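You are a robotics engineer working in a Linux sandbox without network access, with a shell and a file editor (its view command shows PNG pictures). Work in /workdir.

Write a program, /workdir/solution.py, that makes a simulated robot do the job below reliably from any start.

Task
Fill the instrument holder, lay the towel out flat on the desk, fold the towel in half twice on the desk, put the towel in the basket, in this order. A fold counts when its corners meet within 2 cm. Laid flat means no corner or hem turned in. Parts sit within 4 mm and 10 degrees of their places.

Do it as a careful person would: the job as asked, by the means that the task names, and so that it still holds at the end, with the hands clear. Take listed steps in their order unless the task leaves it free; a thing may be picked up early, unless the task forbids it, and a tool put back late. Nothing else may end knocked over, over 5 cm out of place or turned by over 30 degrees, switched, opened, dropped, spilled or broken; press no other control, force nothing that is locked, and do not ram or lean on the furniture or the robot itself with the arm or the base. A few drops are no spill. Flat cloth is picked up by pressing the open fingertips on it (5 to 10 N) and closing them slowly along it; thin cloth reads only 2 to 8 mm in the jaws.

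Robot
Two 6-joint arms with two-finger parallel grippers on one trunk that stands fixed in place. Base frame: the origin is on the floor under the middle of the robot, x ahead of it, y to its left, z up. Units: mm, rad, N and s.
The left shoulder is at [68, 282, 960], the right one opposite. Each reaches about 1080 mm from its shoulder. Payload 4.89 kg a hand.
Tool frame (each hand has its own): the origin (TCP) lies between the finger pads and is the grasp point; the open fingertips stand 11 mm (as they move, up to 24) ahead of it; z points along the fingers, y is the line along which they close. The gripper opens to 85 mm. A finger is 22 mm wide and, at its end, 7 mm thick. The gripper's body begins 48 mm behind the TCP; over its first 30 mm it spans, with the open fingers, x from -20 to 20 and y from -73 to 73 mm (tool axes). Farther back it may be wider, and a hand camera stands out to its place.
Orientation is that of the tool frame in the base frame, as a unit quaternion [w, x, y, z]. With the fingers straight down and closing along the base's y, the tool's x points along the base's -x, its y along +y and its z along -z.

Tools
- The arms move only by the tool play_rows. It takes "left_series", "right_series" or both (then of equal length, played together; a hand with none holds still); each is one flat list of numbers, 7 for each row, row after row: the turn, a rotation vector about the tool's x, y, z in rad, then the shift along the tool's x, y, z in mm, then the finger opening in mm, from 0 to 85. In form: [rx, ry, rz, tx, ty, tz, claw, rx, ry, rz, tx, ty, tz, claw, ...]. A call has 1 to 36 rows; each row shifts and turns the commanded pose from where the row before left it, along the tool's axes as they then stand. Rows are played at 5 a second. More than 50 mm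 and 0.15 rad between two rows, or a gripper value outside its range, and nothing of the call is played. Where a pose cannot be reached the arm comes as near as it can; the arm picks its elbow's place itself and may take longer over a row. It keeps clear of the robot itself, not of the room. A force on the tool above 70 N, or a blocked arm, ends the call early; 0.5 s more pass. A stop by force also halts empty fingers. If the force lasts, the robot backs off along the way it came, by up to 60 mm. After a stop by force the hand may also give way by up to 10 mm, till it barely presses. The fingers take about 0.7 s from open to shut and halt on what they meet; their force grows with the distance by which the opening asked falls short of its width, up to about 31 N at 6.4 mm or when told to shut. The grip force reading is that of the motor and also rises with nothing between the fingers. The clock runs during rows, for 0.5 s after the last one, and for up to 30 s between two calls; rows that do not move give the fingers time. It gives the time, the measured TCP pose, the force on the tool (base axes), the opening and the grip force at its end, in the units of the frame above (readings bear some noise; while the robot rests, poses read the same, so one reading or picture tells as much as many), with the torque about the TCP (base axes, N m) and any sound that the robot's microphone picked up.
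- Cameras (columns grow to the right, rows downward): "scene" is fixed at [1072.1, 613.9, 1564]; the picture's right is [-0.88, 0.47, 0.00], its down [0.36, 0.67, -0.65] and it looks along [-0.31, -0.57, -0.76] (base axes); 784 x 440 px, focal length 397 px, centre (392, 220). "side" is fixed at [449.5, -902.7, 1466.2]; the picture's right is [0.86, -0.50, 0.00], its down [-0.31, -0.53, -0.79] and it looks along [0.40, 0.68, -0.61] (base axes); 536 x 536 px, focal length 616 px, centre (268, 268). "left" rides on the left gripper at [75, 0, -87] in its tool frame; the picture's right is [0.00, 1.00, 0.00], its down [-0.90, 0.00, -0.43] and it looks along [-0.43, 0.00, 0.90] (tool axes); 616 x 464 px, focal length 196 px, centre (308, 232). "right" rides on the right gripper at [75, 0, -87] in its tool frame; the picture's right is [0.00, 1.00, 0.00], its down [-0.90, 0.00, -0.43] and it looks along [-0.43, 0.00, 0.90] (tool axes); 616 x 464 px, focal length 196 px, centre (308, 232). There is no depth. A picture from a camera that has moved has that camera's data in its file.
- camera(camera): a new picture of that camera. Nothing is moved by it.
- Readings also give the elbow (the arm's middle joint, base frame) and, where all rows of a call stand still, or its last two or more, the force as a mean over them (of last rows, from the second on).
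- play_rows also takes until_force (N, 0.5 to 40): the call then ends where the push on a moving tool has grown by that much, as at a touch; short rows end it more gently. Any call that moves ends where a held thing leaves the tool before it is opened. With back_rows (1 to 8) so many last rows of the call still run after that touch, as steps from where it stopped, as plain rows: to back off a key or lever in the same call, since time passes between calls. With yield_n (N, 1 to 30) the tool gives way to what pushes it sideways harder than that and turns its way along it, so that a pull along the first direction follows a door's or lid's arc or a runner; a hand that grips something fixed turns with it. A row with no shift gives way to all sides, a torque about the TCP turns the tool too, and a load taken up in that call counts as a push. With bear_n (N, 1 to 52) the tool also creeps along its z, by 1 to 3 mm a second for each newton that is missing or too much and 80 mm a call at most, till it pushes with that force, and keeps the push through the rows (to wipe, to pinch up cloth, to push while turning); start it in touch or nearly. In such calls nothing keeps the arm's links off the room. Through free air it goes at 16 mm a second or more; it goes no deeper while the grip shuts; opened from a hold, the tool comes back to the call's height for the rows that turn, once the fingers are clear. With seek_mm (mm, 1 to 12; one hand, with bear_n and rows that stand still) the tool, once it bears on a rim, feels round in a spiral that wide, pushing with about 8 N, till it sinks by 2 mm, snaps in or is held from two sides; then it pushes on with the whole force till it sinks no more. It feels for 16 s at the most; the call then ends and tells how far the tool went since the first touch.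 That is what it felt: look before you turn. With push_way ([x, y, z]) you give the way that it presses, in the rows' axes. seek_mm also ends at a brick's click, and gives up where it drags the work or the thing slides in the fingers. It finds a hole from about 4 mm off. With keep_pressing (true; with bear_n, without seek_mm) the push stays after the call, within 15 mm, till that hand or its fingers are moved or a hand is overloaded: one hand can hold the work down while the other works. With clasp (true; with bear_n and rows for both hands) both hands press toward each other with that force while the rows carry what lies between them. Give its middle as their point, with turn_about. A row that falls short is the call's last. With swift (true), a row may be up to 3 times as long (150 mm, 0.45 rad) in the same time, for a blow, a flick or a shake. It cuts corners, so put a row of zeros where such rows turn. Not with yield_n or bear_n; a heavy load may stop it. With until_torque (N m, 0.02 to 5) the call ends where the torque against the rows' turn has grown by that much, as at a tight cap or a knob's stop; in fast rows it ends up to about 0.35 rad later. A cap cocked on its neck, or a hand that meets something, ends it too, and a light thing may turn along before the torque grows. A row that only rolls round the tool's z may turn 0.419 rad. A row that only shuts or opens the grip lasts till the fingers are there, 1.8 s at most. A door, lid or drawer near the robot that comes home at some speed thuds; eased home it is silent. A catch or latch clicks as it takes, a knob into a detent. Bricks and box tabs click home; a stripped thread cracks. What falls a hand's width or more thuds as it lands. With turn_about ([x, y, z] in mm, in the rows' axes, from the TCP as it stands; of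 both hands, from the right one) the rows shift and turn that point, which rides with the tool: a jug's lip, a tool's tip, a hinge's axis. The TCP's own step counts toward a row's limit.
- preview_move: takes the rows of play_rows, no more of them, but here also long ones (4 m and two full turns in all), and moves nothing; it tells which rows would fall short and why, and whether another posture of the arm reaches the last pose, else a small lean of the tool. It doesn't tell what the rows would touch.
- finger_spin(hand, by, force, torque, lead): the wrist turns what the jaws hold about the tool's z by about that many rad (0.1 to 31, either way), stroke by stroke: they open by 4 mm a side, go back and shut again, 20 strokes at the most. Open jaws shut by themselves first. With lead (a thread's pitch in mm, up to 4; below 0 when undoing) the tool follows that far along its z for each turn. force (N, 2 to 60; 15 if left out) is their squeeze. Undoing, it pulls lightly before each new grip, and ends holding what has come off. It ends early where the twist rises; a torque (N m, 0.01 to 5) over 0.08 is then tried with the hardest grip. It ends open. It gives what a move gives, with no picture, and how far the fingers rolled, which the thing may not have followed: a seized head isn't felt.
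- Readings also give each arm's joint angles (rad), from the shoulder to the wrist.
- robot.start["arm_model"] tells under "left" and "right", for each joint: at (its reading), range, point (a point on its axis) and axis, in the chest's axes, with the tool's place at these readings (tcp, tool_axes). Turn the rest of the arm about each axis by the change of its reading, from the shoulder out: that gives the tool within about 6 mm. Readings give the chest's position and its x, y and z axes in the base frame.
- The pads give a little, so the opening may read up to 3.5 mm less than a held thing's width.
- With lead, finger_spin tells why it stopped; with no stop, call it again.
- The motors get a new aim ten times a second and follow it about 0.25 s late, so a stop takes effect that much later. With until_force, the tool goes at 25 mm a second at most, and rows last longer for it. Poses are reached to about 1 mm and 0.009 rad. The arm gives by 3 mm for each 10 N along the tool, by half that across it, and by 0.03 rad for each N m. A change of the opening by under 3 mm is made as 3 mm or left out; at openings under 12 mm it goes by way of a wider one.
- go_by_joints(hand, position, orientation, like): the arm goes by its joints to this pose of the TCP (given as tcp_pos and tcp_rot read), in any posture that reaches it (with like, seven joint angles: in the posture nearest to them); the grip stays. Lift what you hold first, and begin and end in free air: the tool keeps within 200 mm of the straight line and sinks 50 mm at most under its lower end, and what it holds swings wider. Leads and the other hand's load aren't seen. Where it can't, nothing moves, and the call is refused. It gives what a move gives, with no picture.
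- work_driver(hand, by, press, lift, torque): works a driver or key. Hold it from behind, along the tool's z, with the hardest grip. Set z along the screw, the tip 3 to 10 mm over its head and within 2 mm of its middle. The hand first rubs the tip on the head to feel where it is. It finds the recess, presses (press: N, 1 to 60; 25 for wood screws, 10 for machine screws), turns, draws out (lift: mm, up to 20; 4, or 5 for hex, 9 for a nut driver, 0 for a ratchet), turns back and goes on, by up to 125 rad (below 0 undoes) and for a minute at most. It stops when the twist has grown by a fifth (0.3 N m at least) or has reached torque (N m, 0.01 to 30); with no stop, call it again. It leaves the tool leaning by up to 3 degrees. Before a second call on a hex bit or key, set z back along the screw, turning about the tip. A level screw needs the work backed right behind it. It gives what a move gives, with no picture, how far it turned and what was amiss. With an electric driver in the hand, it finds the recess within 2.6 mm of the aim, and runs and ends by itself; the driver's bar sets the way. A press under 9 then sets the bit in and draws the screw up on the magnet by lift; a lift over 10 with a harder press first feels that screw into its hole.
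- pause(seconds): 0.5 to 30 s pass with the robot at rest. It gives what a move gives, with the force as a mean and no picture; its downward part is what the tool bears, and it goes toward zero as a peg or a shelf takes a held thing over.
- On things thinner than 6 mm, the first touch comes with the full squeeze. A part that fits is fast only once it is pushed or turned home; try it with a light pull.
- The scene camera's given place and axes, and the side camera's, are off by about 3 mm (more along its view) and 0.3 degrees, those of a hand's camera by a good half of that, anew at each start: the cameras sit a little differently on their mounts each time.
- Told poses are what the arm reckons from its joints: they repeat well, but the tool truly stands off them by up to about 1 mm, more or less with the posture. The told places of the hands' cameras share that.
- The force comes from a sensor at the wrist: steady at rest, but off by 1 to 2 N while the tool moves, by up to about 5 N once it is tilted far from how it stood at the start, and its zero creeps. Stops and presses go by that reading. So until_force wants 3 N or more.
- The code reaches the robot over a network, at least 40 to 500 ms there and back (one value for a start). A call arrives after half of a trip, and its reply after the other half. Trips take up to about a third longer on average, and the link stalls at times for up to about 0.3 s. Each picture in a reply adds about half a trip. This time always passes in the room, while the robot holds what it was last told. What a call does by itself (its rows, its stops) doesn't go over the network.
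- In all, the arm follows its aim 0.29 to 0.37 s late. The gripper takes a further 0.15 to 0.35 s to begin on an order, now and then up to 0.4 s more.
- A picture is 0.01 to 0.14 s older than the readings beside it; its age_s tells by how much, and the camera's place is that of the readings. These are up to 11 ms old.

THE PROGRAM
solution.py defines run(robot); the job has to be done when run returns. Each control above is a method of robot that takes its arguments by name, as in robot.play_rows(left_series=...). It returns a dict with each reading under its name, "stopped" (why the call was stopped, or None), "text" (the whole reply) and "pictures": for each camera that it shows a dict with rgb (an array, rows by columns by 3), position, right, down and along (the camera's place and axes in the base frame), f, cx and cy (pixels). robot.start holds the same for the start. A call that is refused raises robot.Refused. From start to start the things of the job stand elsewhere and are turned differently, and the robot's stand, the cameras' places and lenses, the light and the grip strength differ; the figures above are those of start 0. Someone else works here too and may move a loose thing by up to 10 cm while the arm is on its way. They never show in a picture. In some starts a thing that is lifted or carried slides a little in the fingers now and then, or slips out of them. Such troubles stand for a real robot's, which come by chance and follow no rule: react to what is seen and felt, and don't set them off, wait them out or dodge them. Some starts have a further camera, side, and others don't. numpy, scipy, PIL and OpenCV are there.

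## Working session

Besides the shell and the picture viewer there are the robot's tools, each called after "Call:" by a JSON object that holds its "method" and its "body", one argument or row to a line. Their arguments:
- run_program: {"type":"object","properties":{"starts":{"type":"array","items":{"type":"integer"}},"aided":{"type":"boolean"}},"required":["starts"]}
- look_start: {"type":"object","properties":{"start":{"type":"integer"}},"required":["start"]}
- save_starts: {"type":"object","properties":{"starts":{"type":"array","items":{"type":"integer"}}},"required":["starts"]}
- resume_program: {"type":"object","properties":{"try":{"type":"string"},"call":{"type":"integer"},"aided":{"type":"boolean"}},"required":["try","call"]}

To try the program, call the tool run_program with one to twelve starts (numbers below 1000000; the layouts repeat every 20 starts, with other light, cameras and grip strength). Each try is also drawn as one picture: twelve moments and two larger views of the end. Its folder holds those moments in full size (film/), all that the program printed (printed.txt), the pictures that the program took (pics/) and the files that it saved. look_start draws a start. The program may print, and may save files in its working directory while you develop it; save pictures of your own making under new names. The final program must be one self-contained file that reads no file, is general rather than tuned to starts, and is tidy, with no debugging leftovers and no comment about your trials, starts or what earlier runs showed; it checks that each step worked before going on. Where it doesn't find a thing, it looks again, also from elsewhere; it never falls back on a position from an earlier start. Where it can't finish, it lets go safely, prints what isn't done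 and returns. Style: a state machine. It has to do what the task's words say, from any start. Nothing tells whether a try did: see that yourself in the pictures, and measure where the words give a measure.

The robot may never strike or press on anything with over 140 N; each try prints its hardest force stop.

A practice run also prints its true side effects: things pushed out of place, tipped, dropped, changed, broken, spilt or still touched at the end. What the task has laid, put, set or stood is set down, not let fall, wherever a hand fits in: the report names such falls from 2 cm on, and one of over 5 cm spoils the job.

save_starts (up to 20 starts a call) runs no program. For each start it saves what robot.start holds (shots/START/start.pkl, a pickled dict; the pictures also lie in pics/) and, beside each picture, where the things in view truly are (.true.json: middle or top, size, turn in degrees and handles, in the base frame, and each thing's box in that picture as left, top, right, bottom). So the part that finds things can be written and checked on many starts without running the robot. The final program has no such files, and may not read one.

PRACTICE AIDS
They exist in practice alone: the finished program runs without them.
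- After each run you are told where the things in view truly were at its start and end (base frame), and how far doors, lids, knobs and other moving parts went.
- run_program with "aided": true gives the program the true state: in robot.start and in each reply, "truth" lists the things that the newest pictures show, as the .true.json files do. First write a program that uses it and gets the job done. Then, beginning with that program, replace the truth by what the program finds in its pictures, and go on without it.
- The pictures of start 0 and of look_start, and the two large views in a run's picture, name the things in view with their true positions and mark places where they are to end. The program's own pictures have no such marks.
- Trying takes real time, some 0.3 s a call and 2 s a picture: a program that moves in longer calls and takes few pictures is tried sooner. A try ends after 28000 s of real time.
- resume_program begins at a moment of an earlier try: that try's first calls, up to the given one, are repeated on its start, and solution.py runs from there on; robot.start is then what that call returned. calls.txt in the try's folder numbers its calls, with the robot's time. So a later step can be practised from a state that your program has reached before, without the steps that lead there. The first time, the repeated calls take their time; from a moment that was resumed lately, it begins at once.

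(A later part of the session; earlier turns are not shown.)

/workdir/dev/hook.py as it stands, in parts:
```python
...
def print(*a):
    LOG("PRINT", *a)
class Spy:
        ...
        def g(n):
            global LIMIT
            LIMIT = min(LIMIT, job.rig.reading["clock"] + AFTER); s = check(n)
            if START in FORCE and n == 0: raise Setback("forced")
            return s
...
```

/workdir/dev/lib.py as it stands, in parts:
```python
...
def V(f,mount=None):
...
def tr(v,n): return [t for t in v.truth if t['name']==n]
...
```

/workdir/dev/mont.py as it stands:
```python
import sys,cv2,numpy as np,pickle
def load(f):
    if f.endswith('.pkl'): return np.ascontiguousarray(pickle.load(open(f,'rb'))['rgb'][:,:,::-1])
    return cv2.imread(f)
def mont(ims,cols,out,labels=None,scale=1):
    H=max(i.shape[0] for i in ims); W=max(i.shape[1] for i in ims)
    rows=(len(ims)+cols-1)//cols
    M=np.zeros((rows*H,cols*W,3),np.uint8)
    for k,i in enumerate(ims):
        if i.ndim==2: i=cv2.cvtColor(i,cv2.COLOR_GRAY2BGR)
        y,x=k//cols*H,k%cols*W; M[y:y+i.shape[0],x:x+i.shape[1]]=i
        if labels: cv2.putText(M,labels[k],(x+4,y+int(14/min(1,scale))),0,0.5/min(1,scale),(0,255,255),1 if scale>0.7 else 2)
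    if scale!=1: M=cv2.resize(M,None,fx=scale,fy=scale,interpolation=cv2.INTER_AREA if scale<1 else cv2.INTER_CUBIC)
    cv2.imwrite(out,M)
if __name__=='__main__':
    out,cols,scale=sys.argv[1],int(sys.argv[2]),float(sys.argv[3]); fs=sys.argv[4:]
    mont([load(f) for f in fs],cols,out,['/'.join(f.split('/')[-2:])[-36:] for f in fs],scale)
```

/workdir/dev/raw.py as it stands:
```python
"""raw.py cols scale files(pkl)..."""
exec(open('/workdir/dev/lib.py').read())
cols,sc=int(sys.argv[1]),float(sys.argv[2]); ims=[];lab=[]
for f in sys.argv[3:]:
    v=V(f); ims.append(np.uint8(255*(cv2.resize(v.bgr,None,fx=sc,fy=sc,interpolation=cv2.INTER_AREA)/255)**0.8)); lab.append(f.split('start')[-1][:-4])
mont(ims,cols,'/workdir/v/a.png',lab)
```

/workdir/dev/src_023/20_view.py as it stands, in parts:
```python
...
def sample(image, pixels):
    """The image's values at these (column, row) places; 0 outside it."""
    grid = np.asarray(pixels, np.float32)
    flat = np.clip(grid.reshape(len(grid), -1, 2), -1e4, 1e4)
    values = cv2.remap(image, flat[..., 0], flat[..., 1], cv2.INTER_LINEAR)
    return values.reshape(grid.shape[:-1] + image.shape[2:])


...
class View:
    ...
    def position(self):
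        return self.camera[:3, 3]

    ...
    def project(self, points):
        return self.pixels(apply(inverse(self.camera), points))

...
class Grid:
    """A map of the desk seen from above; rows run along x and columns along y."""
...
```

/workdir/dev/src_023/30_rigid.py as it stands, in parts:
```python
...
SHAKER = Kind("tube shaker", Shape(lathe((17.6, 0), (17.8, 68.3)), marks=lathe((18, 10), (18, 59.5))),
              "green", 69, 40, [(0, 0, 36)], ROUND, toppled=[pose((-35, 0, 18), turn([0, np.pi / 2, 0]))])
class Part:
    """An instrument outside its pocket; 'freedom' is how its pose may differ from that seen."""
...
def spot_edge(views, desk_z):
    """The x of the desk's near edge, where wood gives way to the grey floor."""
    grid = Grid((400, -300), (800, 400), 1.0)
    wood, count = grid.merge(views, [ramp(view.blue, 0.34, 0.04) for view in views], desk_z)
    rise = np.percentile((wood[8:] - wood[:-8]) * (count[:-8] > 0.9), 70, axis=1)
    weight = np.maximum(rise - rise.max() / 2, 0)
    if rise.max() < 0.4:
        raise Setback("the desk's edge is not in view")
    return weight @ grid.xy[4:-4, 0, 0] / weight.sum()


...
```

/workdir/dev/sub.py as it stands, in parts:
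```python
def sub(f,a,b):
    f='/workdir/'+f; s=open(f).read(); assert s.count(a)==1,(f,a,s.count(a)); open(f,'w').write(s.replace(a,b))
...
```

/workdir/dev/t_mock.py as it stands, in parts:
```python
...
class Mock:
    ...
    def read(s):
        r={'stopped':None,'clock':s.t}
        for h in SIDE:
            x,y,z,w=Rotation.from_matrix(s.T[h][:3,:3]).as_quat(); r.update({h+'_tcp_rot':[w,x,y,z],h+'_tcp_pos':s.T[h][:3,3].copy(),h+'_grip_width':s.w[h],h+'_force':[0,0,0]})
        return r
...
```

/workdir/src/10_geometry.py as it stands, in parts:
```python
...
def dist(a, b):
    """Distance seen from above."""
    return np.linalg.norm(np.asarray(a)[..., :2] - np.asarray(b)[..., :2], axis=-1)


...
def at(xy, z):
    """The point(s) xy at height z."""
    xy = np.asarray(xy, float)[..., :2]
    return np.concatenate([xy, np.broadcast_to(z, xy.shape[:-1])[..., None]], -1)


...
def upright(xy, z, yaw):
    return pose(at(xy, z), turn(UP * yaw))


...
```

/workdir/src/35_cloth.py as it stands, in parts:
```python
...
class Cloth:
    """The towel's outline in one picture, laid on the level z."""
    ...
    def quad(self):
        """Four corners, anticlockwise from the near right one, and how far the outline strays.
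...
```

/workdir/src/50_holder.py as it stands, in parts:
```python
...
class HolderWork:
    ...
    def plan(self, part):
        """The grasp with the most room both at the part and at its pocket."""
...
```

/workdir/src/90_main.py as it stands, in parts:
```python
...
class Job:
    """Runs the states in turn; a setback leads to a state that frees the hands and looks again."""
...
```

```bash
cd /workdir; grep -H '^in hand.*foot' runs/0{1[0-9],2}*/log.txt | sed 's#runs/##; s#/log.txt:in hand##; s/_start/_/' | python3 -c "
import sys,re,numpy as np
n=0
for l in sys.stdin:
    v=[np.array(x.split(),float) for x in re.findall(r'\[(.*?)\]',l)]
    ag=float(re.search(r'\] (\S+) foot',l).group(1)); n+=1
    if len(v)==4 and (ag<0.66 or abs(v[1]).max()>2 or abs(v[2][:3]).max()>2.5) and '024_102' not in l: print(l.split('[')[0],ag,'foot',v[1],'before',v[2][[0,1,2,4]],'after',v[3][:3])
print(n)
" | cut -c1-150; cat dev/t_inhand2.py; python3 dev/raw.py 2 1.2 runs/024_start102/s02{5,6}_left.pkl runs/024_start111/s02{2,3}_left.pkl
```

```text
018_3 tube shaker  0.91 foot [ 0.6 -0.   4. ] before [-1.3 -0.1  4.9  0. ] after [-1.4 -0.   0.8]
018_8 tone block  0.7 foot [2.4 0.  3.6] before [ 1.1 -1.2  5.1  1. ] after [ 1.1 -1.1  0.7]
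018_8 cowbell  0.36 foot [-0.6 -0.   3.1] before [0.6 0.9 9.2 0. ] after [0.9 1.  6. ]
018_8 cowbell  0.44 foot [-0.8 -0.   4.1] before [-0.1  0.9  9.4  0. ] after [0.3 1.  5.3]
018_8 cowbell  0.26 foot [-0.2 -0.   1.5] before [0.6 0.6 9.  0. ] after [0.8 0.7 7.5]
018_8 cowbell  0.23 foot [-0.4  0.   2.2] before [0.7 0.5 9.1 0. ] after [1.  0.6 6.9]
018_8 cowbell  0.3 foot [-0.4 -0.   2.5] before [0.6 0.8 9.7 0. ] after [0.9 0.9 7.2]
018_8 cowbell  0.33 foot [-0.3 -0.   2.1] before [-0.1  1.1  9.9  0. ] after [0.2 1.2 7.8]
018_8 cowbell  0.38 foot [-0.5 -0.   2.6] before [0.8 0.8 9.8 0. ] after [1.1 0.9 7.1]
018_8 cowbell  0.34 foot [-0.7 -0.   3.7] before [0.4 0.9 8.8 0. ] after [0.7 1.  5. ]
018_8 cowbell  0.6 foot [-0.2 -0.   1.4] before [0.6 1.7 9.5 2. ] after [0.8 1.8 8.1]
018_8 pitch pipe  0.85 foot [0.3 0.  6.6] before [0.9 0.9 7.4 0. ] after [0.6 0.8 0.8]
018_8 hand bell  0.53 foot [ 0.7  0.  -1.2] before [0.5 0.3 4.7 1. ] after [0.3 0.3 5.9]
019_27 cowbell  0.95 foot [-0.4 -0.   2.1] before [-0.2 -0.3 -0.8  0. ] after [ 0.  -0.2 -3. ]
019_34 pitch pipe  0.93 foot [ 0.  -0.   3.2] before [ 0.1 -0.1  4.2  0. ] after [ 0.  -0.1  1. ]
019_34 hand bell  0.88 foot [ 0.7 -0.   3.4] before [0.2 0.2 4.  1. ] after [-0.1  0.1  0.5]
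019_34 tube shaker  0.31 foot [ 1.2 -0.   2.4] before [ 0.2 -0.5 18.5  0. ] after [-0.1 -0.5 15.9]
019_34 tube shaker  0.34 foot [ 0.7 -0.   1.4] before [ 0.7 -0.4 18.5  1. ] after [ 0.6 -0.4 16.9]
019_34 tube shaker  0.41 foot [ 0.7 -0.   1.4] before [ 0.4 -0.1 18.3  1. ] after [ 0.3 -0.1 16.8]
019_34 tube shaker  0.39 foot [0.9 0.  2.1] before [ 0.7  0.5 18.8  0. ] after [ 0.5  0.6 16.5]
019_34 tube shaker  0.37 foot [0.9 0.  2.2] before [ 0.6 -0.  18.3  0. ] after [ 0.4 -0.  16. ]
019_34 tube shaker  0.36 foot [ 1.2 -0.   2.8] before [ 0.6 -0.2 18.3  0. ] after [ 0.4 -0.1 15.3]
019_34 tube shaker  0.35 foot [0.9 0.  2.1] before [ 0.4  0.  18.8  0. ] after [ 0.2  0.1 16.5]
019_34 tube shaker  0.36 foot [ 0.6 -0.   1.4] before [ 0.4 -0.4 18.7  0. ] after [ 0.3 -0.4 17.2]
019_34 tube shaker  0.36 foot [0.8 0.  2.1] before [ 0.5 -0.6 18.6  0. ] after [ 0.4 -0.6 16.4]
019_38 tube shaker  0.87 foot [ 0.5 -0.   3. ] before [-0.3 -0.9  1.2  0. ] after [-0.6 -0.9 -1.8]
020_23 hand bell  0.81 foot [ 0.5 -0.   2.6] before [0.  0.  0.1 2. ] after [-0.3  0.  -2.5]
020_23 hand bell  0.75 foot [-0.5  0.   0.3] before [ 0.2 -0.2 -2.6  2. ] after [ 0.4 -0.2 -2.9]
020_35 pitch pipe  0.68 foot [0.4 0.  5.9] before [0.9 0.8 7.6 0. ] after [0.6 0.9 1.7]
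020_35 tube shaker  0.57 foot [ 0.8 -0.   3.4] before [0.6 0.5 5.8 0. ] after [0.4 0.6 2.4]
020_39 tube shaker  0.84 foot [-0.  -0.   1.9] before [-0.6  0.4  3.4  1. ] after [-0.6  0.4  1.5]
020_40 tone block  0.86 foot [0.7 0.  2.1] before [ 0.4 -0.4  2.6  0. ] after [ 0.2 -0.4  0.4]
020_41 cowbell  0.27 foot [-0.1  0.  -0. ] before [ 0.7 -4.2  0.5  2. ] after [ 0.7 -4.3  0.6]
020_41 cowbell  0.35 foot [-0.  -0.  -0.5] before [ 0.5 -4.   0.7  3. ] after [ 0.5 -4.1  1.2]
020_41 cowbell  0.31 foot [-0.   0.  -1.8] before [ 0.  -4.1  0.4  5. ] after [ 0.  -4.2  2.2]
020_41 cowbell  0.23 foot [-0.  -0.  -1.2] before [ 0.8 -5.3  0.2  9. ] after [ 0.8 -5.3  1.4]
020_41 hand bell  0.86 foot [ 0.1 -0.   2.4] before [-0.1 -0.1  1.6  1. ] after [-0.1 -0.  -0.8]
020_42 hand bell  0.81 foot [0.5 0.  2.3] before [-0.   0.1  6.4  1. ] after [-0.3  0.1  4.1]
020_44 tube shaker  0.82 foot [ 0.1 -0.   3.5] before [-0.   0.9  4.4  0. ] after [-0.1  1.1  0.9]
020_47 pitch pipe  0.77 foot [-0.6 -0.   5. ] before [ 0.7 -0.5  6.4  0. ] after [ 0.7 -0.6  1.4]
020_47 hand bell  0.36 foot [ 0.1 -0.   2.2] before [39.8 -1.7  0.5 67. ] after [39.8 -1.7 -1.7]
020_47 hand bell  0.36 foot [ 1.9 -0.   1.3] before [ 29.7  10.4 -16.   58. ] after [ 29.7  10.4 -18.4]
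020_47 hand bell  0.46 foot [ 0.1 -0.  -0.9] before [ 28.9  -2.1 -17.4  60. ] after [ 28.9  -2.1 -16.5]
020_47 hand bell  0.43 foot [ 0.1 -0.  -1.6] before [ 29.3   0.2 -17.2  57. ] after [ 29.3   0.2 -15.6]
020_47 hand bell  0.46 foot [ 0.  -0.  -1.7] before [ 29.5  -0.1 -16.9  57. ] after [ 29.5  -0.1 -15.2]
020_47 hand bell  0.42 foot [ 0.   0.  -1.8] before [ 28.6   0.8 -16.6  56. ] after [ 28.6   0.8 -14.8]
020_47 hand bell  0.41 foot [ 0.  -0.   0.4] before [ 26.4   1.2 -20.1  54. ] after [ 26.4   1.2 -20.5]
020_47 hand bell  0.49 foot [-0.1  0.  -1.6] before [ 27.5   0.8 -22.5  58. ] after [ 27.6   0.8 -20.9]
020_47 hand bell  0.52 foot [ 0.1  0.  -0.2] before [ 27.8   0.2 -21.4  57. ] after [ 27.8   0.2 -21.2]
020_47 hand bell  0.5 foot [-0.2 -0.  -0.3] before [ 27.8  -0.1 -21.4  57. ] after [ 27.9  -0.2 -21.1]
020_47 hand bell  0.44 foot [-0.1 -0.  -0.6] before [ 28.   -0.  -22.4  59. ] after [ 28.1  -0.  -21.8]
020_47 hand bell  0.51 foot [ 0.   0.  -0.5] before [ 27.7   0.2 -22.   58. ] after [ 27.7   0.2 -21.5]
020_47 hand bell  0.46 foot [-0.1  0.  -0.8] before [ 28.    0.1 -21.8  58. ] after [ 28.    0.1 -21. ]
021_54 tube shaker  0.46 foot [ 3.8  0.2 12.6] before [-2.1  0.7 23.   2. ] after [-2.1  0.7  9.8]
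021_54 tube shaker  0.54 foot [ 3.7 -0.  11.9] before [-2.1  0.4 22.8  1. ] after [-2.2  0.4 10.4]
021_54 tube shaker  0.72 foot [-0.2  0.   0. ] before [-2.3  0.3 10.6  1. ] after [-2.2  0.4 10.6]
021_54 tube shaker  0.8 foot [2.9 0.  8.6] before [-2.8 -0.1 10.2  1. ] after [-3.  -0.1  1.1]
021_54 tube shaker  0.74 foot [ 0.2  0.  12.1] before [-1.3  0.4 11.8  0. ] after [-1.4  0.4 -0.3]
021_65 tube shaker  0.15 foot [-0.   0.   0.1] before [16.4 -6.8 22.8 20. ] after [16.4 -6.8 22.7]
021_65 tube shaker  0.17 foot [-0.  -0.   1.3] before [27.3 -6.5 16.1 44. ] after [27.2 -6.5 14.8]
021_65 tube shaker  0.77 foot [-1.3  0.   0.5] before [-1.00e-01 -8.00e-01  2.70e+00  1.79e+02] after [-0.3 -0.9  1.4]
021_65 tube shaker  0.76 foot [0.1 0.  6.3] before [-0.  -1.8  7.2  0. ] after [-0.1 -1.7  0.9]
022_60 pitch pipe  0.66 foot [-0.1 -0.   2.6] before [ 0.5 -0.1  0.1  0. ] after [ 0.6 -0.1 -2.5]
022_60 hand bell  0.8 foot [0.1 0.  2.3] before [-0.   2.2 -0.1  0. ] after [ 0.   1.9 -2.3]
022_60 hand bell  0.74 foot [0.7 0.  0.4] before [ 0.1  1.8 -2.9  0. ] after [ 0.1  1.4 -3.3]
022_60 hand bell  0.78 foot [ 0.4 -0.   0. ] before [-0.1  2.2 -3.3  1. ] after [-0.1  2.1 -3.3]
022_71 cowbell  0.86 foot [ 0.1 -0.   6.5] before [-0.2 -0.1  6.7  0. ] after [-0.2 -0.   0.2]
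022_85 tube shaker  0.83 foot [ 0.4  0.  10.5] before [ 0.7  0.2 10.9  1. ] after [0.5 0.3 0.4]
022_87 pitch pipe  0.83 foot [-0.7  0.   5.9] before [-0.1 -0.3  7.3  0. ] after [-0.1 -0.5  1.4]
023_130 hand bell  0.81 foot [ 0.3  0.  -0.3] before [-0.7 -0.3  2.9  0. ] after [-0.8 -0.3  3.2]
023_146 pitch pipe  0.84 foot [-0.4 -0.   2.9] before [-0.   0.2  4.4  0. ] after [-0.   0.1  1.5]
023_72 tone block  0.59 foot [ 0.7 -0.   2.4] before [1.1 0.5 0.1 3. ] after [ 1.1  0.5 -2.5]
023_87 pitch pipe  0.88 foot [-0.4  0.   4. ] before [0.3 0.3 4.5 0. ] after [0.3 0.1 0.4]
023_96 tone block  0.64 foot [ 0.1 -0.  -0.4] before [-0.4 -1.1  0.2  0. ] after [-0.4 -1.   0.6]
024_101 cowbell  0.64 foot [0.  0.  3.1] before [ 0.7 -4.5  0.1  1. ] after [ 0.6 -4.4 -3. ]
024_101 cowbell  0.63 foot [0.1 0.  0.8] before [ 0.2 -5.3 -2.9  1. ] after [ 0.2 -5.3 -3.7]
024_101 cowbell  0.64 foot [0. 0. 0.] before [ 0.6 -4.8 -4.3  1. ] after [ 0.6 -4.8 -4.3]
024_101 cowbell  0.68 foot [ 0.   0.  -0.2] before [ 0.8 -5.  -3.5  2. ] after [ 0.8 -5.1 -3.3]
024_101 cowbell  0.66 foot [ 3.9 -0.  -2. ] before [ 0.4 -5.3 -3.6  1. ] after [-0.2 -1.4 -1.6]
024_103 cowbell  0.88 foot [ 0.2 -0.   2.5] before [ 2.3 -0.3  0.2  0. ] after [ 2.1 -0.3 -2.3]
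024_111 tone block  0.57 foot [-0.2  0.  -0.9] before [ 0.4  0.4 -0.9  4. ] after [0.4 0.4 0.1]
024_111 tone block  0.7 foot [ 1.7 -0.   5.3] before [0.5 0.9 0.5 7. ] after [ 0.5  0.9 -5. ]
024_111 cowbell  0.96 foot [0.1 0.  2.2] before [ 0.9  0.  -0.9  0. ] after [ 0.8  0.  -3.1]
024_112 hand bell  0.83 foot [ 0.5  0.  -1.1] before [ 1.9 -1.7  3.6  2. ] after [ 1.9 -1.8  4.7]
024_112 tube shaker  0.88 foot [-0.3 -0.   2.5] before [0.6 1.  3.2 0. ] after [0.7 0.9 0.7]
563
exec(open('/workdir/dev/lib.py').read())
import re
K={k.name:k for k in Holder.kinds}
for d in sorted(glob.glob('/workdir/runs/01[678]_start*')):
    last=None; seen=set()
    for l in open(d+'/log.txt'):
        m=re.search(r'snap (\S+)',l)
        if m: last=m.group(1)
        m=re.match(r'in hand ([a-z ]+) \[',l)
        if m and m.group(1) not in seen:
            seen.add(m.group(1)); kind=K[m.group(1)]; v=V(f'{d}/{last}.pkl')
            ts=tr(v,kind.name)
            if not ts: continue
            t=min(ts,key=lambda t:np.linalg.norm(t['centre']-v.tool[:3,3]))
            if t['tilt']>1.5: continue
            best=None
            for yaw in (0,np.pi):
                T=upright(t['centre'],t['foot_top_z'][0],np.radians(t['yaw'])+yaw)
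                a=fit_pose([v],kind.shape,T,(.5,.5,.5,0,0,0),reaches=(3,2))[1]
                if best is None or a>best[0]: best=a,T
            T=best[1]; out=[]
            for s in (0,4,9,14):
                held=inverse(v.tool)@shifted(T,s*UP); pads=pose(UP*10); down=-v.tool[2,:3]
                def slid(n): return pads @ nudge([*(n[0] * down + (n[1], 0, 0)), 0, n[2], 0]) @ inverse(pads)
                fits=[]
                for s0 in (0,5,10,15):
                    n,a=align([v],kind.shape,lambda n,_:inverse(v.camera)@v.tool@slid(n+(s0,0,0))@held,(1.5,.25,.01),reaches=(8,6,4,3,2,2))
                    fits.append((a-0.004*s0,n[0]+s0-s))
                out.append('%.2f %5.1f'%max(fits))
            print(d[-11:],kind.name.ljust(12),' | '.join(out))
```

View /workdir/v/a.png

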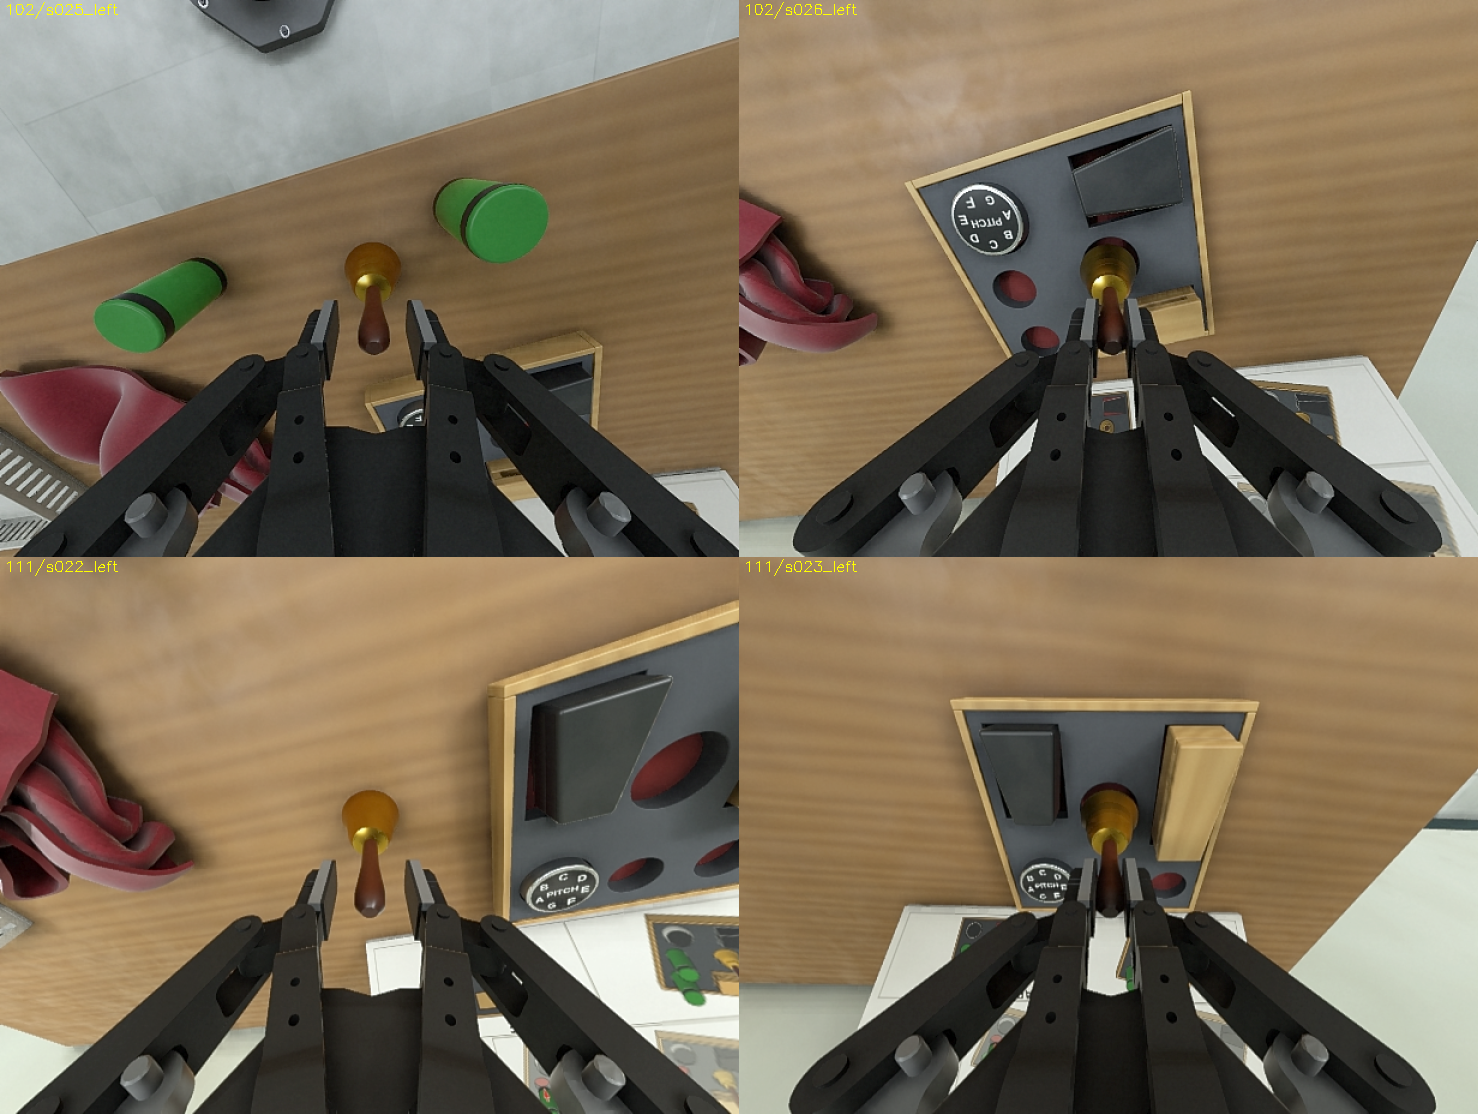

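```bash
cd /workdir; grep -h '^proud' runs/02*/log.txt | awk '{printf "%s:%s ", $(NF>5||$2=="after"?4:2), ($2=="after"?$5:$3)}'; echo; grep -h "left the tool" runs/0{18,19,20,21,22,23,24}*/log.txt | grep PRINT | cut -d: -f1 | sort | uniq -c; ls -d runs/0{18,19,20,21,22,23,24}* | wc -l
cat > dev/t.py <<'EOF'
exec(open('/workdir/dev/lib.py').read())
S=pickle.load(open('/workdir/shots/0/start.pkl','rb'))
class R: start=S; Refused=Exception
J=Job(R); d=J.desk; h=J.holder; d.holder=upright((939,232),740,0.04); d.filled={0,1,2,3,4}; h.number=5; d.edge=594
out=[]
LOG=lambda *a: out.append(a[2])
for xy in ((1038,41),(1038,-60),(960,-60),(1040,480),(900,-150)):
    row=[]
    for yaw in range(0,360,30):
        p=Part(SHAKER,upright(xy,740,np.radians(yaw))@SHAKER.rests[1][0],(4,4,0,0,0,.1),1); d.loose=[p]
        try: h.plan(p); row.append('%4d'%out[-1])
        except Setback: row.append('   -')
    print(xy,*row)
EOF
time python3 dev/t.py; python3 dev/raw.py 2 1.2 $(ls runs/024_start111/s0{30,31,32,33}_left.pkl)
```

```text
2:2.34 2:1.99 2:1.58 2:2.06 2:1.79 0:0.54 1:1.53 2:2.0 3:-0.57 0:1.34 2:1.47 0:1.48 1:1.78 2:1.78 2:2.12 2:1.57 0:0.68 2:2.14 0:1.31 3:0.89 0:9.66 0:9.36 0:0.88 1:1.96 2:2.14 0:0.75 2:1.86 2:1.7 0:1.4 1:17.3 1:2.3 2:2.0 3:-4.0 2:2.08 1:11.5 1:2.1 2:1.68 3:0.54 2:2.1 
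     20 PRINT place part
      1 PRINT take neighbour
      2 PRINT take tail
79
(1038, 41)    -    -    -  -18    0    0    1   -3    -    -    -    -
(1038, -60)    -    -    -    -  -16    0  -16    -    -    -    -    -
(960, -60)    -    -  -24    0    1    1    1    0    -    -    -    -
(1040, 480)    -    -    -   -9    3    1    1    1    0  -16    -    -
(900, -150)    -    -  -12    1    1    1    1    0    -    -    -    -
real	0m39.008s
user	0m38.908s
sys	0m0.111s
```

View /workdir/v/a.png

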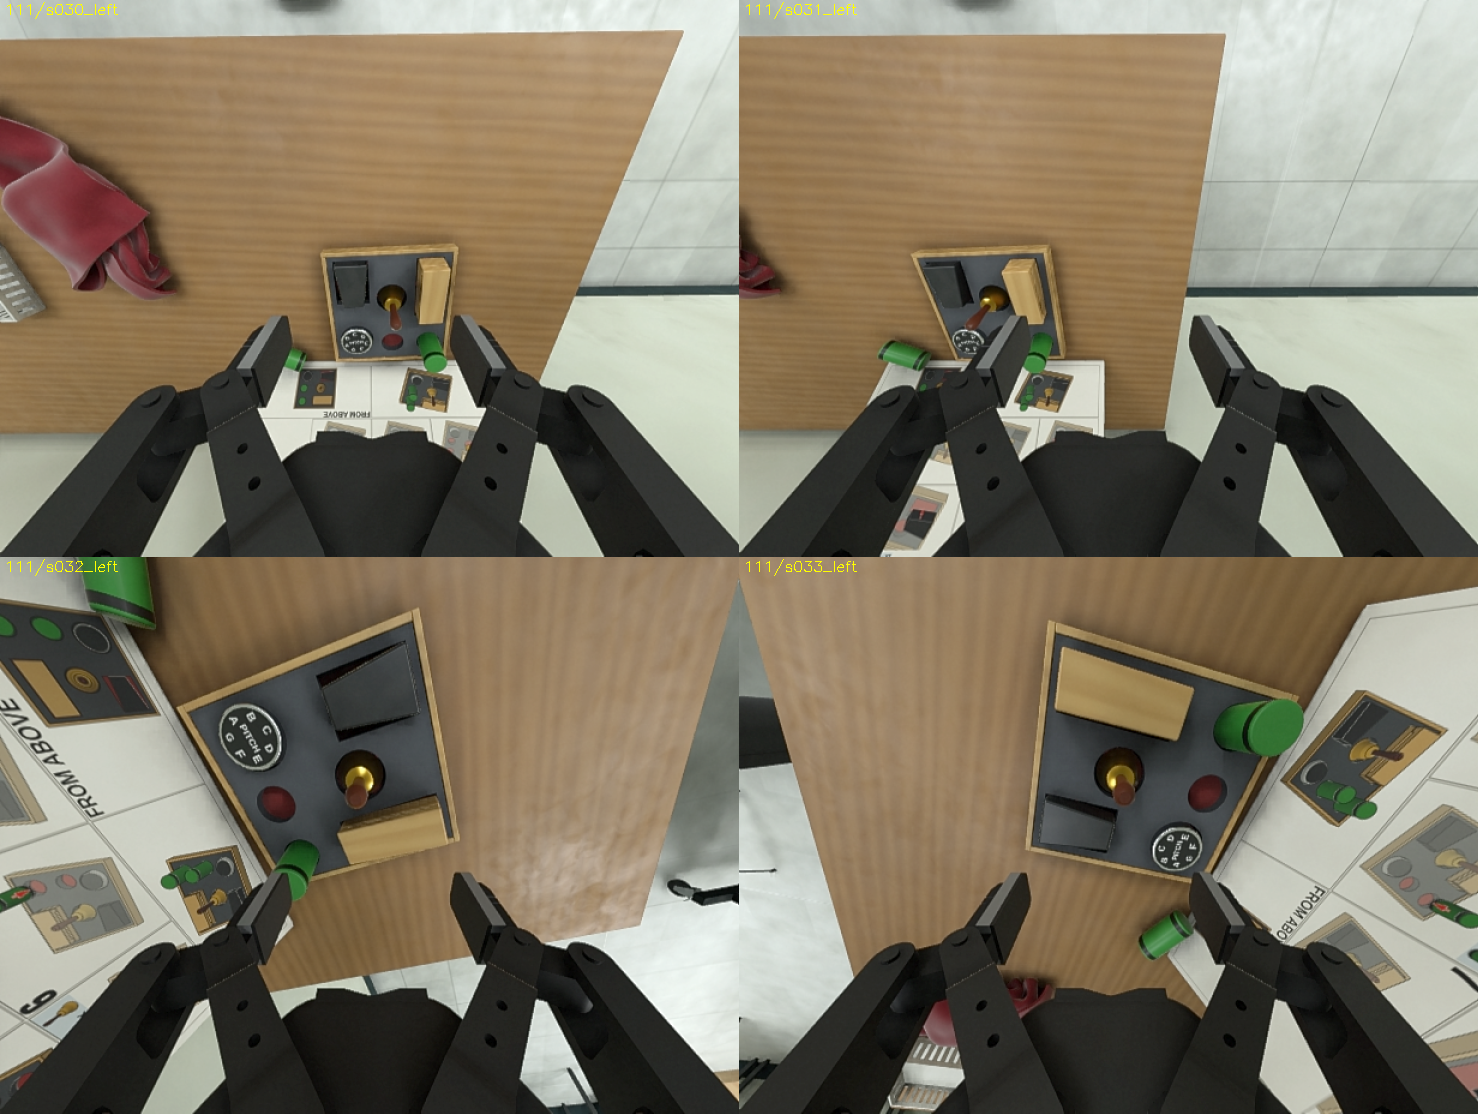

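```bash
cd /workdir; awk '/STATE check flat 2/{p=1} /STATE recover towel 1/{p=0} p' runs/024_start109/log.txt | grep -E '^(STATE|flat|square|clamped|folded|excess|far|release)|snap' | cut -c1-200 | head -40; echo; awk '/STATE put in basket/{p=1} p' runs/024_start118/log.txt | grep -E 'snap|clamped|excess' | cut -c1-160 | head -12; cat dev/pics.py
```

```text
STATE check flat 2 575.6
  #229 snap s046_right ([[1034.0, -239.0, 745.0], [1030.0, 57.0, 748.0], [578.0, 59.0, 742.0], [577.0, -239.0, 740.0]], 1.0, 752.0)
flat? [[586.0, -236.0], [1041.0, -240.0], [1037.0, 59.0], [589.0, 61.0]] [-5.4 -0.6  1.9  1.4] [0.2 2.7 0.3 1.4] 8.91 1.01
  #236 snap s047_right ([[1047.0, -237.0, 744.0], [1038.0, 55.0, 758.0], [584.0, 54.0, 744.0], [590.0, -246.0, 743.0]], 1.0, 760.0)
flat? [[595.0, -242.0], [1055.0, -238.0], [1048.0, 59.0], [591.0, 55.0]] [-9.8  1.2 -6.9  1. ] [0.9 3.9 0.7 1.1] 9.03 1.02
STATE fold 0 593.7
  #238 snap s048_right ([[1047.0, -237.0, 744.0], [1038.0, 55.0, 758.0], [584.0, 54.0, 744.0], [590.0, -246.0, 743.0]], 1.0, 760.0)
square [[596.0, -242.0], [1043.0, -239.0], [1062.0, 59.0], [591.0, 55.0]] ([], [[1047, -237, 744], [1038, 55, 758], [584, 54, 744], [590, -246, 743]])
  #245 snap s049_right ([[1033.0, -239.0, 745.0], [1032.0, 57.0, 748.0], [575.0, 54.0, 739.0], [576.0, -241.0, 739.0]], 1.0, 754.0)
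square [[583.0, -238.0], [1045.0, -240.0], [1048.0, 60.0], [584.0, 57.0]] ([], [[1033, -239, 745], [1032, 57, 748], [575, 54, 739], [576, -241, 739]])
  #252 snap s050_right ([[1031.0, -239.0, 745.0], [1028.0, 58.0, 747.0], [572.0, 53.0, 735.0], [575.0, -240.0, 737.0]], 1.0, 750.0)
square [[582.0, -238.0], [1043.0, -240.0], [1040.0, 60.0], [584.0, 57.0]] ([], [[1031, -239, 745], [1028, 58, 747], [572, 53, 735], [575, -240, 737]])
  #259 snap s051_right ([[1029.0, -238.0, 745.0], [1025.0, 59.0, 746.0], [570.0, 53.0, 733.0], [574.0, -240.0, 734.0]], 1.0, 747.0)
square [[582.0, -237.0], [1041.0, -239.0], [1037.0, 61.0], [583.0, 57.0]] ([], [[1029, -238, 745], [1025, 59, 746], [570, 53, 733], [574, -240, 734]])
clamped 1 [4.5, 11.2]
  #264 snap s052_left ([[904.0, -239.0, 745.0], [899.0, 58.0, 745.0], [698.0, 46.0, 951.0], [698.0, -228.0, 934.0]], 0.54, 951.0)
  #265 snap s053_right ([[904.0, -239.0, 745.0], [899.0, 58.0, 745.0], [699.0, 46.0, 951.0], [698.0, -228.0, 934.0]], 0.54, 951.0)
far {'left': array([899.5,  56.6]), 'right': array([ 910.3, -237.3])}
  #267 snap s054_left ([[904.0, -239.0, 745.0], [899.0, 58.0, 745.0], [844.0, 38.0, 822.0], [854.0, -234.0, 807.0]], 0.49, 822.0)
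  #268 snap s055_right ([[904.0, -239.0, 745.0], [899.0, 58.0, 745.0], [844.0, 38.0, 822.0], [854.0, -234.0, 807.0]], 0.49, 822.0)
far {'left': array([898.7,  56.9]), 'right': array([ 908.8, -236.3])}
release at [889.9 -95.7] 0.03 {'left': array([13.5,  6. ]), 'right': array([14.3,  6. ])} [885.5  29.7 778.4] [ 893.6 -220.8  778.3]
STATE check fold 0 656.9
  #273 snap s056_right ([[909.0, -239.0, 743.0], [898.0, 57.0, 743.0], [925.0, 46.0, 747.0], [923.0, -242.0, 755.0]], 0.52, 759.0)
folded? 2 [[698.0, -246.0], [934.0, -243.0], [934.0, 51.0], [693.0, 59.0]] GAP ([(19, 14), (29, 29)], [[909, -239, 743], [898, 57, 743], [925, 46, 747], [923, -242, 755]])
excess [12.5 11.3] 1.04
STATE fold 1 660.2
  #275 snap s057_right ([[909.0, -239.0, 743.0], [898.0, 57.0, 743.0], [925.0, 46.0, 747.0], [923.0, -242.0, 755.0]], 0.52, 759.0)
square [[701.0, -248.0], [940.0, -244.0], [940.0, 49.0], [695.0, 60.0]] ([(19, 14), (29, 29)], [[909, -239, 743], [898, 57, 743], [925, 46, 747], [923, -242, 755]])
  #282 snap s058_right ([[924.0, -9.0, 743.0], [627.0, -8.0, 743.0], [640.0, 18.0, 743.0], [928.0, 5.0, 755.0]], 0.52, 759.0)
square [[629.0, -212.0], [937.0, -223.0], [939.0, 12.0], [644.0, 21.0]] ([(19, 15), (29, 29)], [[924, -9, 743], [627, -8, 743], [640, 18, 743], [928, 5, 755]])
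  #289 snap s059_right ([[858.0, 9.0, 743.0], [563.0, -4.0, 735.0], [572.0, 23.0, 743.0], [862.0, 24.0, 755.0]], 0.52, 759.0)
square [[577.0, -209.0], [879.0, -204.0], [872.0, 32.0], [577.0, 28.0]] ([(20, 16), (30, 28)], [[858, 9, 743], [563, -4, 735], [572, 23, 743], [862, 24, 755]])
clamped 2 [3.8, 5.2]
  #294 snap s060_left ([[844.0, 13.0, 743.0], [725.0, -4.0, 878.0], [725.0, 22.0, 885.0], [848.0, 28.0, 755.0]], 0.29, 885.0)
  #295 snap s061_right ([[844.0, 13.0, 743.0], [725.0, -4.0, 878.0], [725.0, 22.0, 886.0], [848.0, 28.0, 755.0]], 0.29, 886.0)
far {'left': array([852.6,  25.6]), 'right': array([ 870. , -197.7])}
  #297 snap s062_left ([[844.0, 13.0, 743.0], [809.0, 3.0, 806.0], [808.0, 29.0, 814.0], [848.0, 28.0, 755.0]], 0.25, 814.0)
  #298 snap s063_right ([[844.0, 13.0, 743.0], [809.0, 3.0, 806.0], [808.0, 29.0, 814.0], [848.0, 28.0, 755.0]], 0.25, 814.0)
far {'left': array([850.8,  26.4]), 'right': array([ 863.4, -198.7])}

  #357 snap s069_right ([[844.0, -48.0, 762.0], [849.0, -50.0, 744.0], [853.0, -53.0, 748.0], [845.0, -49.0, 756.0]], 0.26, 773.0)
  #364 snap s070_right ([[609.0, -101.0, 762.0], [612.0, -91.0, 744.0], [615.0, -88.0, 749.0], [610.0, -98.0, 756.0]], 0.26, 774.0)
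  #371 snap s071_right ([[578.0, -108.0, 762.0], [582.0, -96.0, 744.0], [585.0, -93.0, 749.0], [580.0, -103.0, 756.0]], 0.26, 773.0)
clamped 4 [8.8]
  #377 snap s072_right ([[789.0, -447.0, 1061.0], [773.0, -436.0, 1050.0], [777.0, -431.0, 1049.0], [787.0, -439.0, 1057.0]], 0.07, 1061.0)
  #380 snap s073_right ([[699.0, -408.0, 783.0], [690.0, -396.0, 765.0], [696.0, -391.0, 764.0], [699.0, -400.0, 776.0]], 0.25, 784.0)
  #384 snap s074_right ([[687.0, -403.0, 766.0], [666.0, -405.0, 747.0], [692.0, -391.0, 747.0], [690.0, -397.0, 760.0]], 0.27, 778.0)
excess [ 0.9 17.8] 1.01
  #386 snap s075_left ([[687.0, -403.0, 766.0], [666.0, -405.0, 747.0], [692.0, -391.0, 747.0], [690.0, -397.0, 760.0]], 0.27, 778.0)
  #388 snap s076_left ([[687.0, -403.0, 766.0], [666.0, -405.0, 747.0], [692.0, -391.0, 747.0], [690.0, -397.0, 760.0]], 0.27, 778.0)
  #390 snap s077_left ([[687.0, -403.0, 766.0], [666.0, -405.0, 747.0], [692.0, -391.0, 747.0], [690.0, -397.0, 760.0]], 0.27, 778.0)
  #392 snap s078_left ([[687.0, -403.0, 766.0], [666.0, -405.0, 747.0], [692.0, -391.0, 747.0], [690.0, -397.0, 760.0]], 0.27, 778.0)
"""pics.py 'regex of log line following the snap' cols scale mode dirs..."""
exec(open('/workdir/dev/lib.py').read())
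import re
pat,cols,step,mode=sys.argv[1],int(sys.argv[2]),float(sys.argv[3]),sys.argv[4]; ims=[];lab=[]
for d in sys.argv[5:]:
    last=None
    for l in open(d+'/log.txt'):
        m=re.search(r'snap (\S+)',l)
        if m: last=m.group(1)
        elif last and re.search(pat,l):
            v=V(f'{d}/{last}.pkl'); C=np.array(tr(v,'towel')[0]['own_corners']) if tr(v,'towel') else np.zeros((0,3))
            if mode=='raw': im=cv2.resize(v.bgr,None,fx=1/step,fy=1/step,interpolation=cv2.INTER_AREA); px=v.project(C)/step
            else:
                b=[float(x) for x in mode.split(',')]; g=Grid(b[:2],b[2:],step); im=np.ascontiguousarray(sample(v.bgr,v.project(at(g.xy,745)))[::-1,::-1])
                px=np.array(im.shape[1::-1])-1-g.cells(v.on_plane(v.project(C),745))
            im=np.uint8(255*(im/255)**0.75)
            for i,p in enumerate(px): cv2.circle(im,tuple(int(x) for x in p),2,(255,255,0),-1); cv2.putText(im,str(i),(int(p[0])+3,int(p[1])-3),0,0.4,(255,255,0),1)
            ims.append(im); lab.append(d.split('start')[-1]+' '+last[:4]); last=None
mont(ims,cols,'/workdir/v/a.png',lab)
```

```bash
cd /workdir; python3 - <<'EOF'
exec(open('/workdir/dev/lib.py').read())
ims=[];lab=[]
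for n in (46,47,49,51,56):
    v=V('runs/024_start109/s%03d_right.pkl'%n); g=Grid((540,-290),(1090,110),1.1); im=np.ascontiguousarray(sample(v.bgr,v.project(at(g.xy,745)))[::-1,::-1]); ims.append(np.uint8(255*(im/255)**.75)); lab.append(str(n))
v=V('runs/024_start118/s074_right.pkl'); g=Grid((620,-600),(950,-360),.66); im=np.ascontiguousarray(sample(v.bgr,v.project(at(g.xy,755)))[::-1,::-1]); ims.append(cv2.resize(np.uint8(255*(im/255)**.75),ims[0].shape[1::-1])); lab.append('118')
mont(ims,3,'v/a.png',lab)
EOF
python3 - <<'EOF'
import glob,re,numpy as np
for d in sorted(glob.glob('/workdir/runs/02[34]*')):
    for l in open(d+'/log.txt'):
        if l.startswith('square'): last=l
        if l.startswith('STATE'): st=l.split()[1]; n=0
        n=n+l.startswith('square') if 'st' in dir() else 0
        if l.startswith('clamped 1'):
            a=np.array(eval(re.search(r'\[\[.*?\]\]',last).group(0))); T=np.array(eval(re.findall(r'\[\[.*?\]\]',last)[-1])); T=T[T[:,0].argsort()[:2]]; T=T[T[:,1].argsort()]
            print(d[-3:],st[:4],n,a[[0,3],0].astype(int),T[:,0],T[:,2],l[10:-1].replace(' ',''),end=' | ')
    print()
EOF
```

```text
130 fold 4 [580 583] [575 574] [746 732] [10.4,2.3] | 130 turn 4 [580 582] [576 577] [738 745] [2.3,2.3] | 
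146 turn 3 [580 580] [579 579] [743 738] [2.4,2.8] | 146 fold 3 [579 580] [577 577] [743 741] [2.4,2.4] | 
t72 fold 3 [580 581] [577 577] [740 742] [2.8,2.8] | 
t78 turn 3 [582 582] [576 579] [743 748] [2.8,2.8] | t78 fold 3 [581 583] [576 574] [738 739] [3.2,2.8] | 
t80 fold 3 [580 580] [580 577] [746 746] [2.9,2.9] | 
t82 turn 4 [579 581] [577 581] [746 755] [2.5,2.5] | t82 fold 3 [581 581] [578 578] [739 740] [2.8,2.5] | 
t85 turn 3 [582 582] [580 579] [743 741] [2.7,2.7] | t85 fold 2 [582 581] [581 579] [745 745] [2.7,2.7] | 
t87 fold 3 [580 580] [578 577] [744 745] [2.3,2.3] | 
t91 turn 3 [582 581] [581 580] [741 738] [2.3,2.3] | t91 fold 3 [583 581] [579 579] [744 739] [2.3,2.3] | 
t96 turn 3 [580 580] [577 578] [742 740] [2.8,2.8] | t96 fold 3 [581 581] [579 578] [739 744] [2.8,2.8] | 
t97 turn 3 [579 580] [577 577] [743 745] [2.9,2.4] | t97 fold 2 [582 582] [579 577] [741 740] [2.4,2.9] | 
t99 turn 3 [582 581] [579 579] [744 742] [2.7,2.7] | t99 fold 3 [582 580] [581 580] [747 742] [2.4,2.7] | 
101 turn 3 [580 581] [574 576] [740 739] [2.4,2.4] | 101 fold 2 [580 581] [574 576] [742 737] [2.4,2.4] | 
102 turn 2 [582 583] [580 580] [745 743] [2.3,2.3] | 102 fold 3 [580 581] [577 577] [745 748] [2.3,2.3] | 
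103 turn 2 [580 582] [582 583] [744 742] [2.9,2.9] | 103 fold 3 [581 580] [580 579] [743 742] [2.9,2.9] | 
104 fold 3 [578 580] [575 576] [743 740] [2.3,2.3] | 
105 turn 3 [579 580] [577 577] [739 736] [2.8,2.8] | 105 fold 3 [579 581] [576 575] [741 739] [2.8,2.8] | 
107 fold 3 [581 580] [576 574] [746 739] [2.8,2.8] | 
108 turn 2 [580 581] [579 580] [743 742] [2.7,2.7] | 108 fold 3 [580 580] [579 577] [740 743] [2.7,2.7] | 
109 turn 2 [582 583] [576 575] [745 745] [2.4,2.4] | 109 fold 4 [582 583] [574 570] [734 733] [4.5,11.2] | 109 turn 2 [582 582] [577 574] [743 740] [2.8,2.8] | 109 fold 2 [581 582] [577 575] [736 742] [2.8,2.4] | 

112 turn 2 [583 583] [580 579] [741 747] [2.9,2.9] | 112 fold 3 [581 580] [577 576] [744 741] [2.9,2.9] | 
116 turn 2 [581 581] [578 576] [742 740] [2.7,2.7] | 116 fold 2 [581 580] [577 576] [738 739] [2.7,2.7] | 
118 turn 2 [582 583] [582 581] [743 743] [2.3,2.3] | 118 fold 3 [582 580] [581 579] [746 743] [2.3,2.3] | 
```

View /workdir/v/a.png

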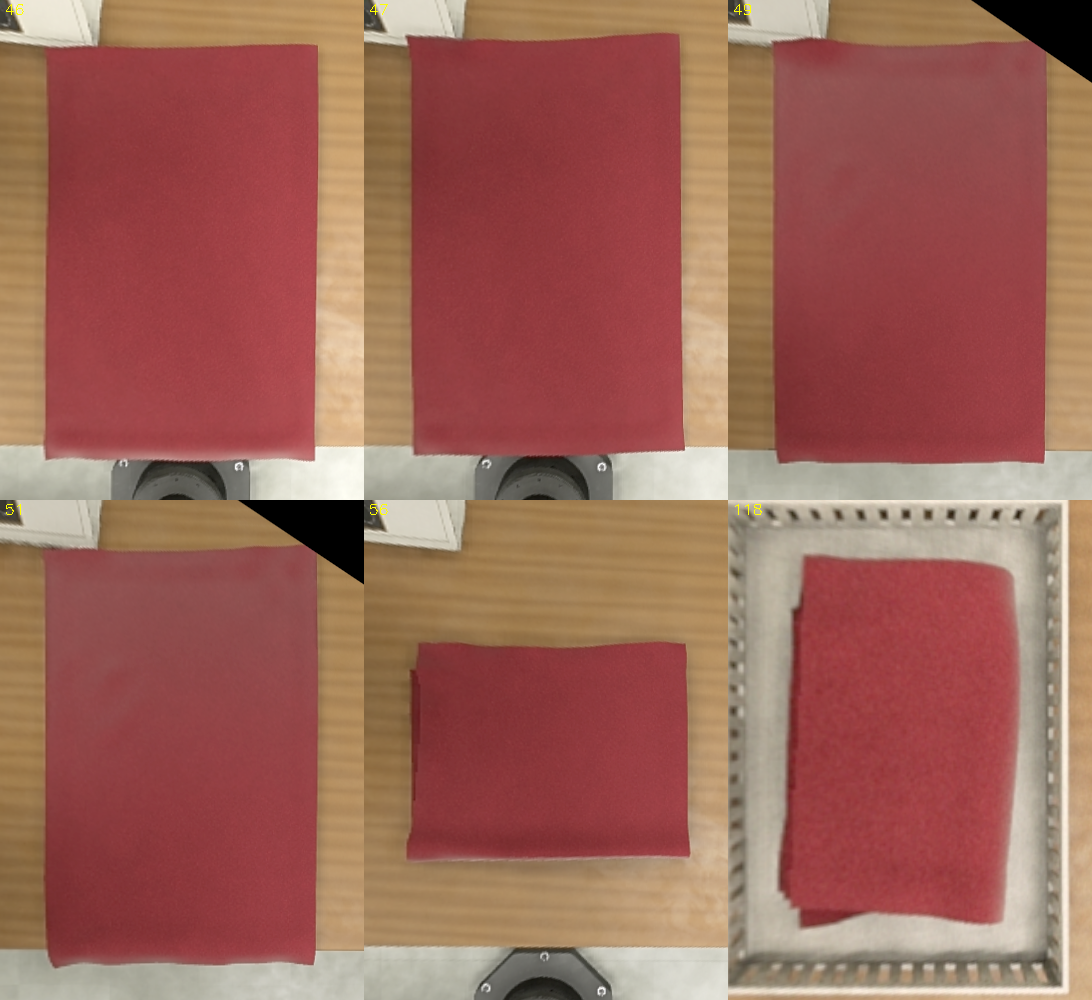

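```bash
cd /workdir; cat > dev/ed.py <<'EOF'
from sub import *
sub('src/30_rigid.py','''    grid = Grid((400, -300), (800, 400), 1.0)
''','''    y = np.mean([view.position[1] for view in views])
    grid = Grid((400, y - 300), (800, y + 250), 1.0)
''')
EOF
cd dev; python3 ed.py; cat > t.py <<'EOF'
exec(open('/workdir/dev/lib.py').read())
import re
LOG=lambda *a:0; A=[]
for d in sorted(glob.glob('/workdir/runs/02[34]*')):
    st=None; fb=[]; tc=[]; fl=None; sq=None
    for l in open(d+'/log.txt'):
        if l.startswith('STATE'): st=' '.join(l.split()[1:-1])
        if l.startswith('edge'): edge=float(l.split()[1])
        m=re.search(r'snap (\S+)',l)
        if m:
            last=m.group(1)
            if st=='find basket 0': fb.append(last)
            if st=='take corner 0': tc.append(last)
        if l.startswith('folded? 2') and not fl: fl=last
        if l.startswith('folded? 4') and not sq: sq=last
    if not fl or not sq: continue
    vs=[V(f'{d}/{n}.pkl') for n in fb+tc[:1]+[fl,sq]]
    off=np.array([spot_edge([v],740)-edge for v in vs])
    v=vs[3]; T=np.array(tr(v,'towel')[0]['own_corners']); q=Cloth(v,747).quad()[0]
    ex=np.mean([q[i,0]-T[dist(T,q[i])<50,0].max() for i in (1,2)]); ey=(q[1,1]-T[:,1].min()+q[2,1]-T[:,1].max())/2
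    print(d[-3:],round(edge,1),off,'towel err x %.1f y %.1f'%(ex,ey)); A.append([*off,ex,ey])
A=np.array(A); print(np.corrcoef(A.T)[-2:], A.mean(0),A.std(0),(A[:,5]-A[:,2]).std(),(A[:,6]-A[:,1]).std())
EOF
python3 t.py; cat t_box.py | head -30
```

```text
exec(open('/workdir/dev/lib.py').read())
import re
for d in sys.argv[1:]:
    snaps=[]; out=[]
    for l in open(d+'/log.txt'):
        m=re.search(r'snap (\S+)',l)
        if m: snaps.append(m.group(1))
        if l.startswith('close'): snaps.pop()
        if l.startswith(('folded?','basket?')):
            lay=2 if l.startswith('folded? 2') else 4
            v=V(f'{d}/{snaps[-1]}.pkl'); c=Cloth(v,741+3*lay+4*l.startswith('bas'))
            box=sorted(cv2.minAreaRect(np.float32(c.outline))[1])
            g=-1
            if tr(v,'towel'):
                T=np.array(tr(v,'towel')[0]['own_corners']); D=np.linalg.norm(T[:,None,:2]-T[:,:2],axis=2); g=D[D<120].max()
            out.append('%s g%3d %3dx%3d a%.2f'%(l[0]+str(lay),g,*box,c.area*lay/450/298))
    if out: print(d[-3:],' | '.join(out))Traceback (most recent call last):
  File "/workdir/dev/t.py", line 18, in <module>
    off=np.array([spot_edge([v],740)-edge for v in vs])
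                  ~~~~~~~~~^^^^^^^^^
  File "/workdir/src/30_rigid.py", line 274, in spot_edge
    raise Setback("the desk's edge is not in view")
Setback: the desk's edge is not in view
```

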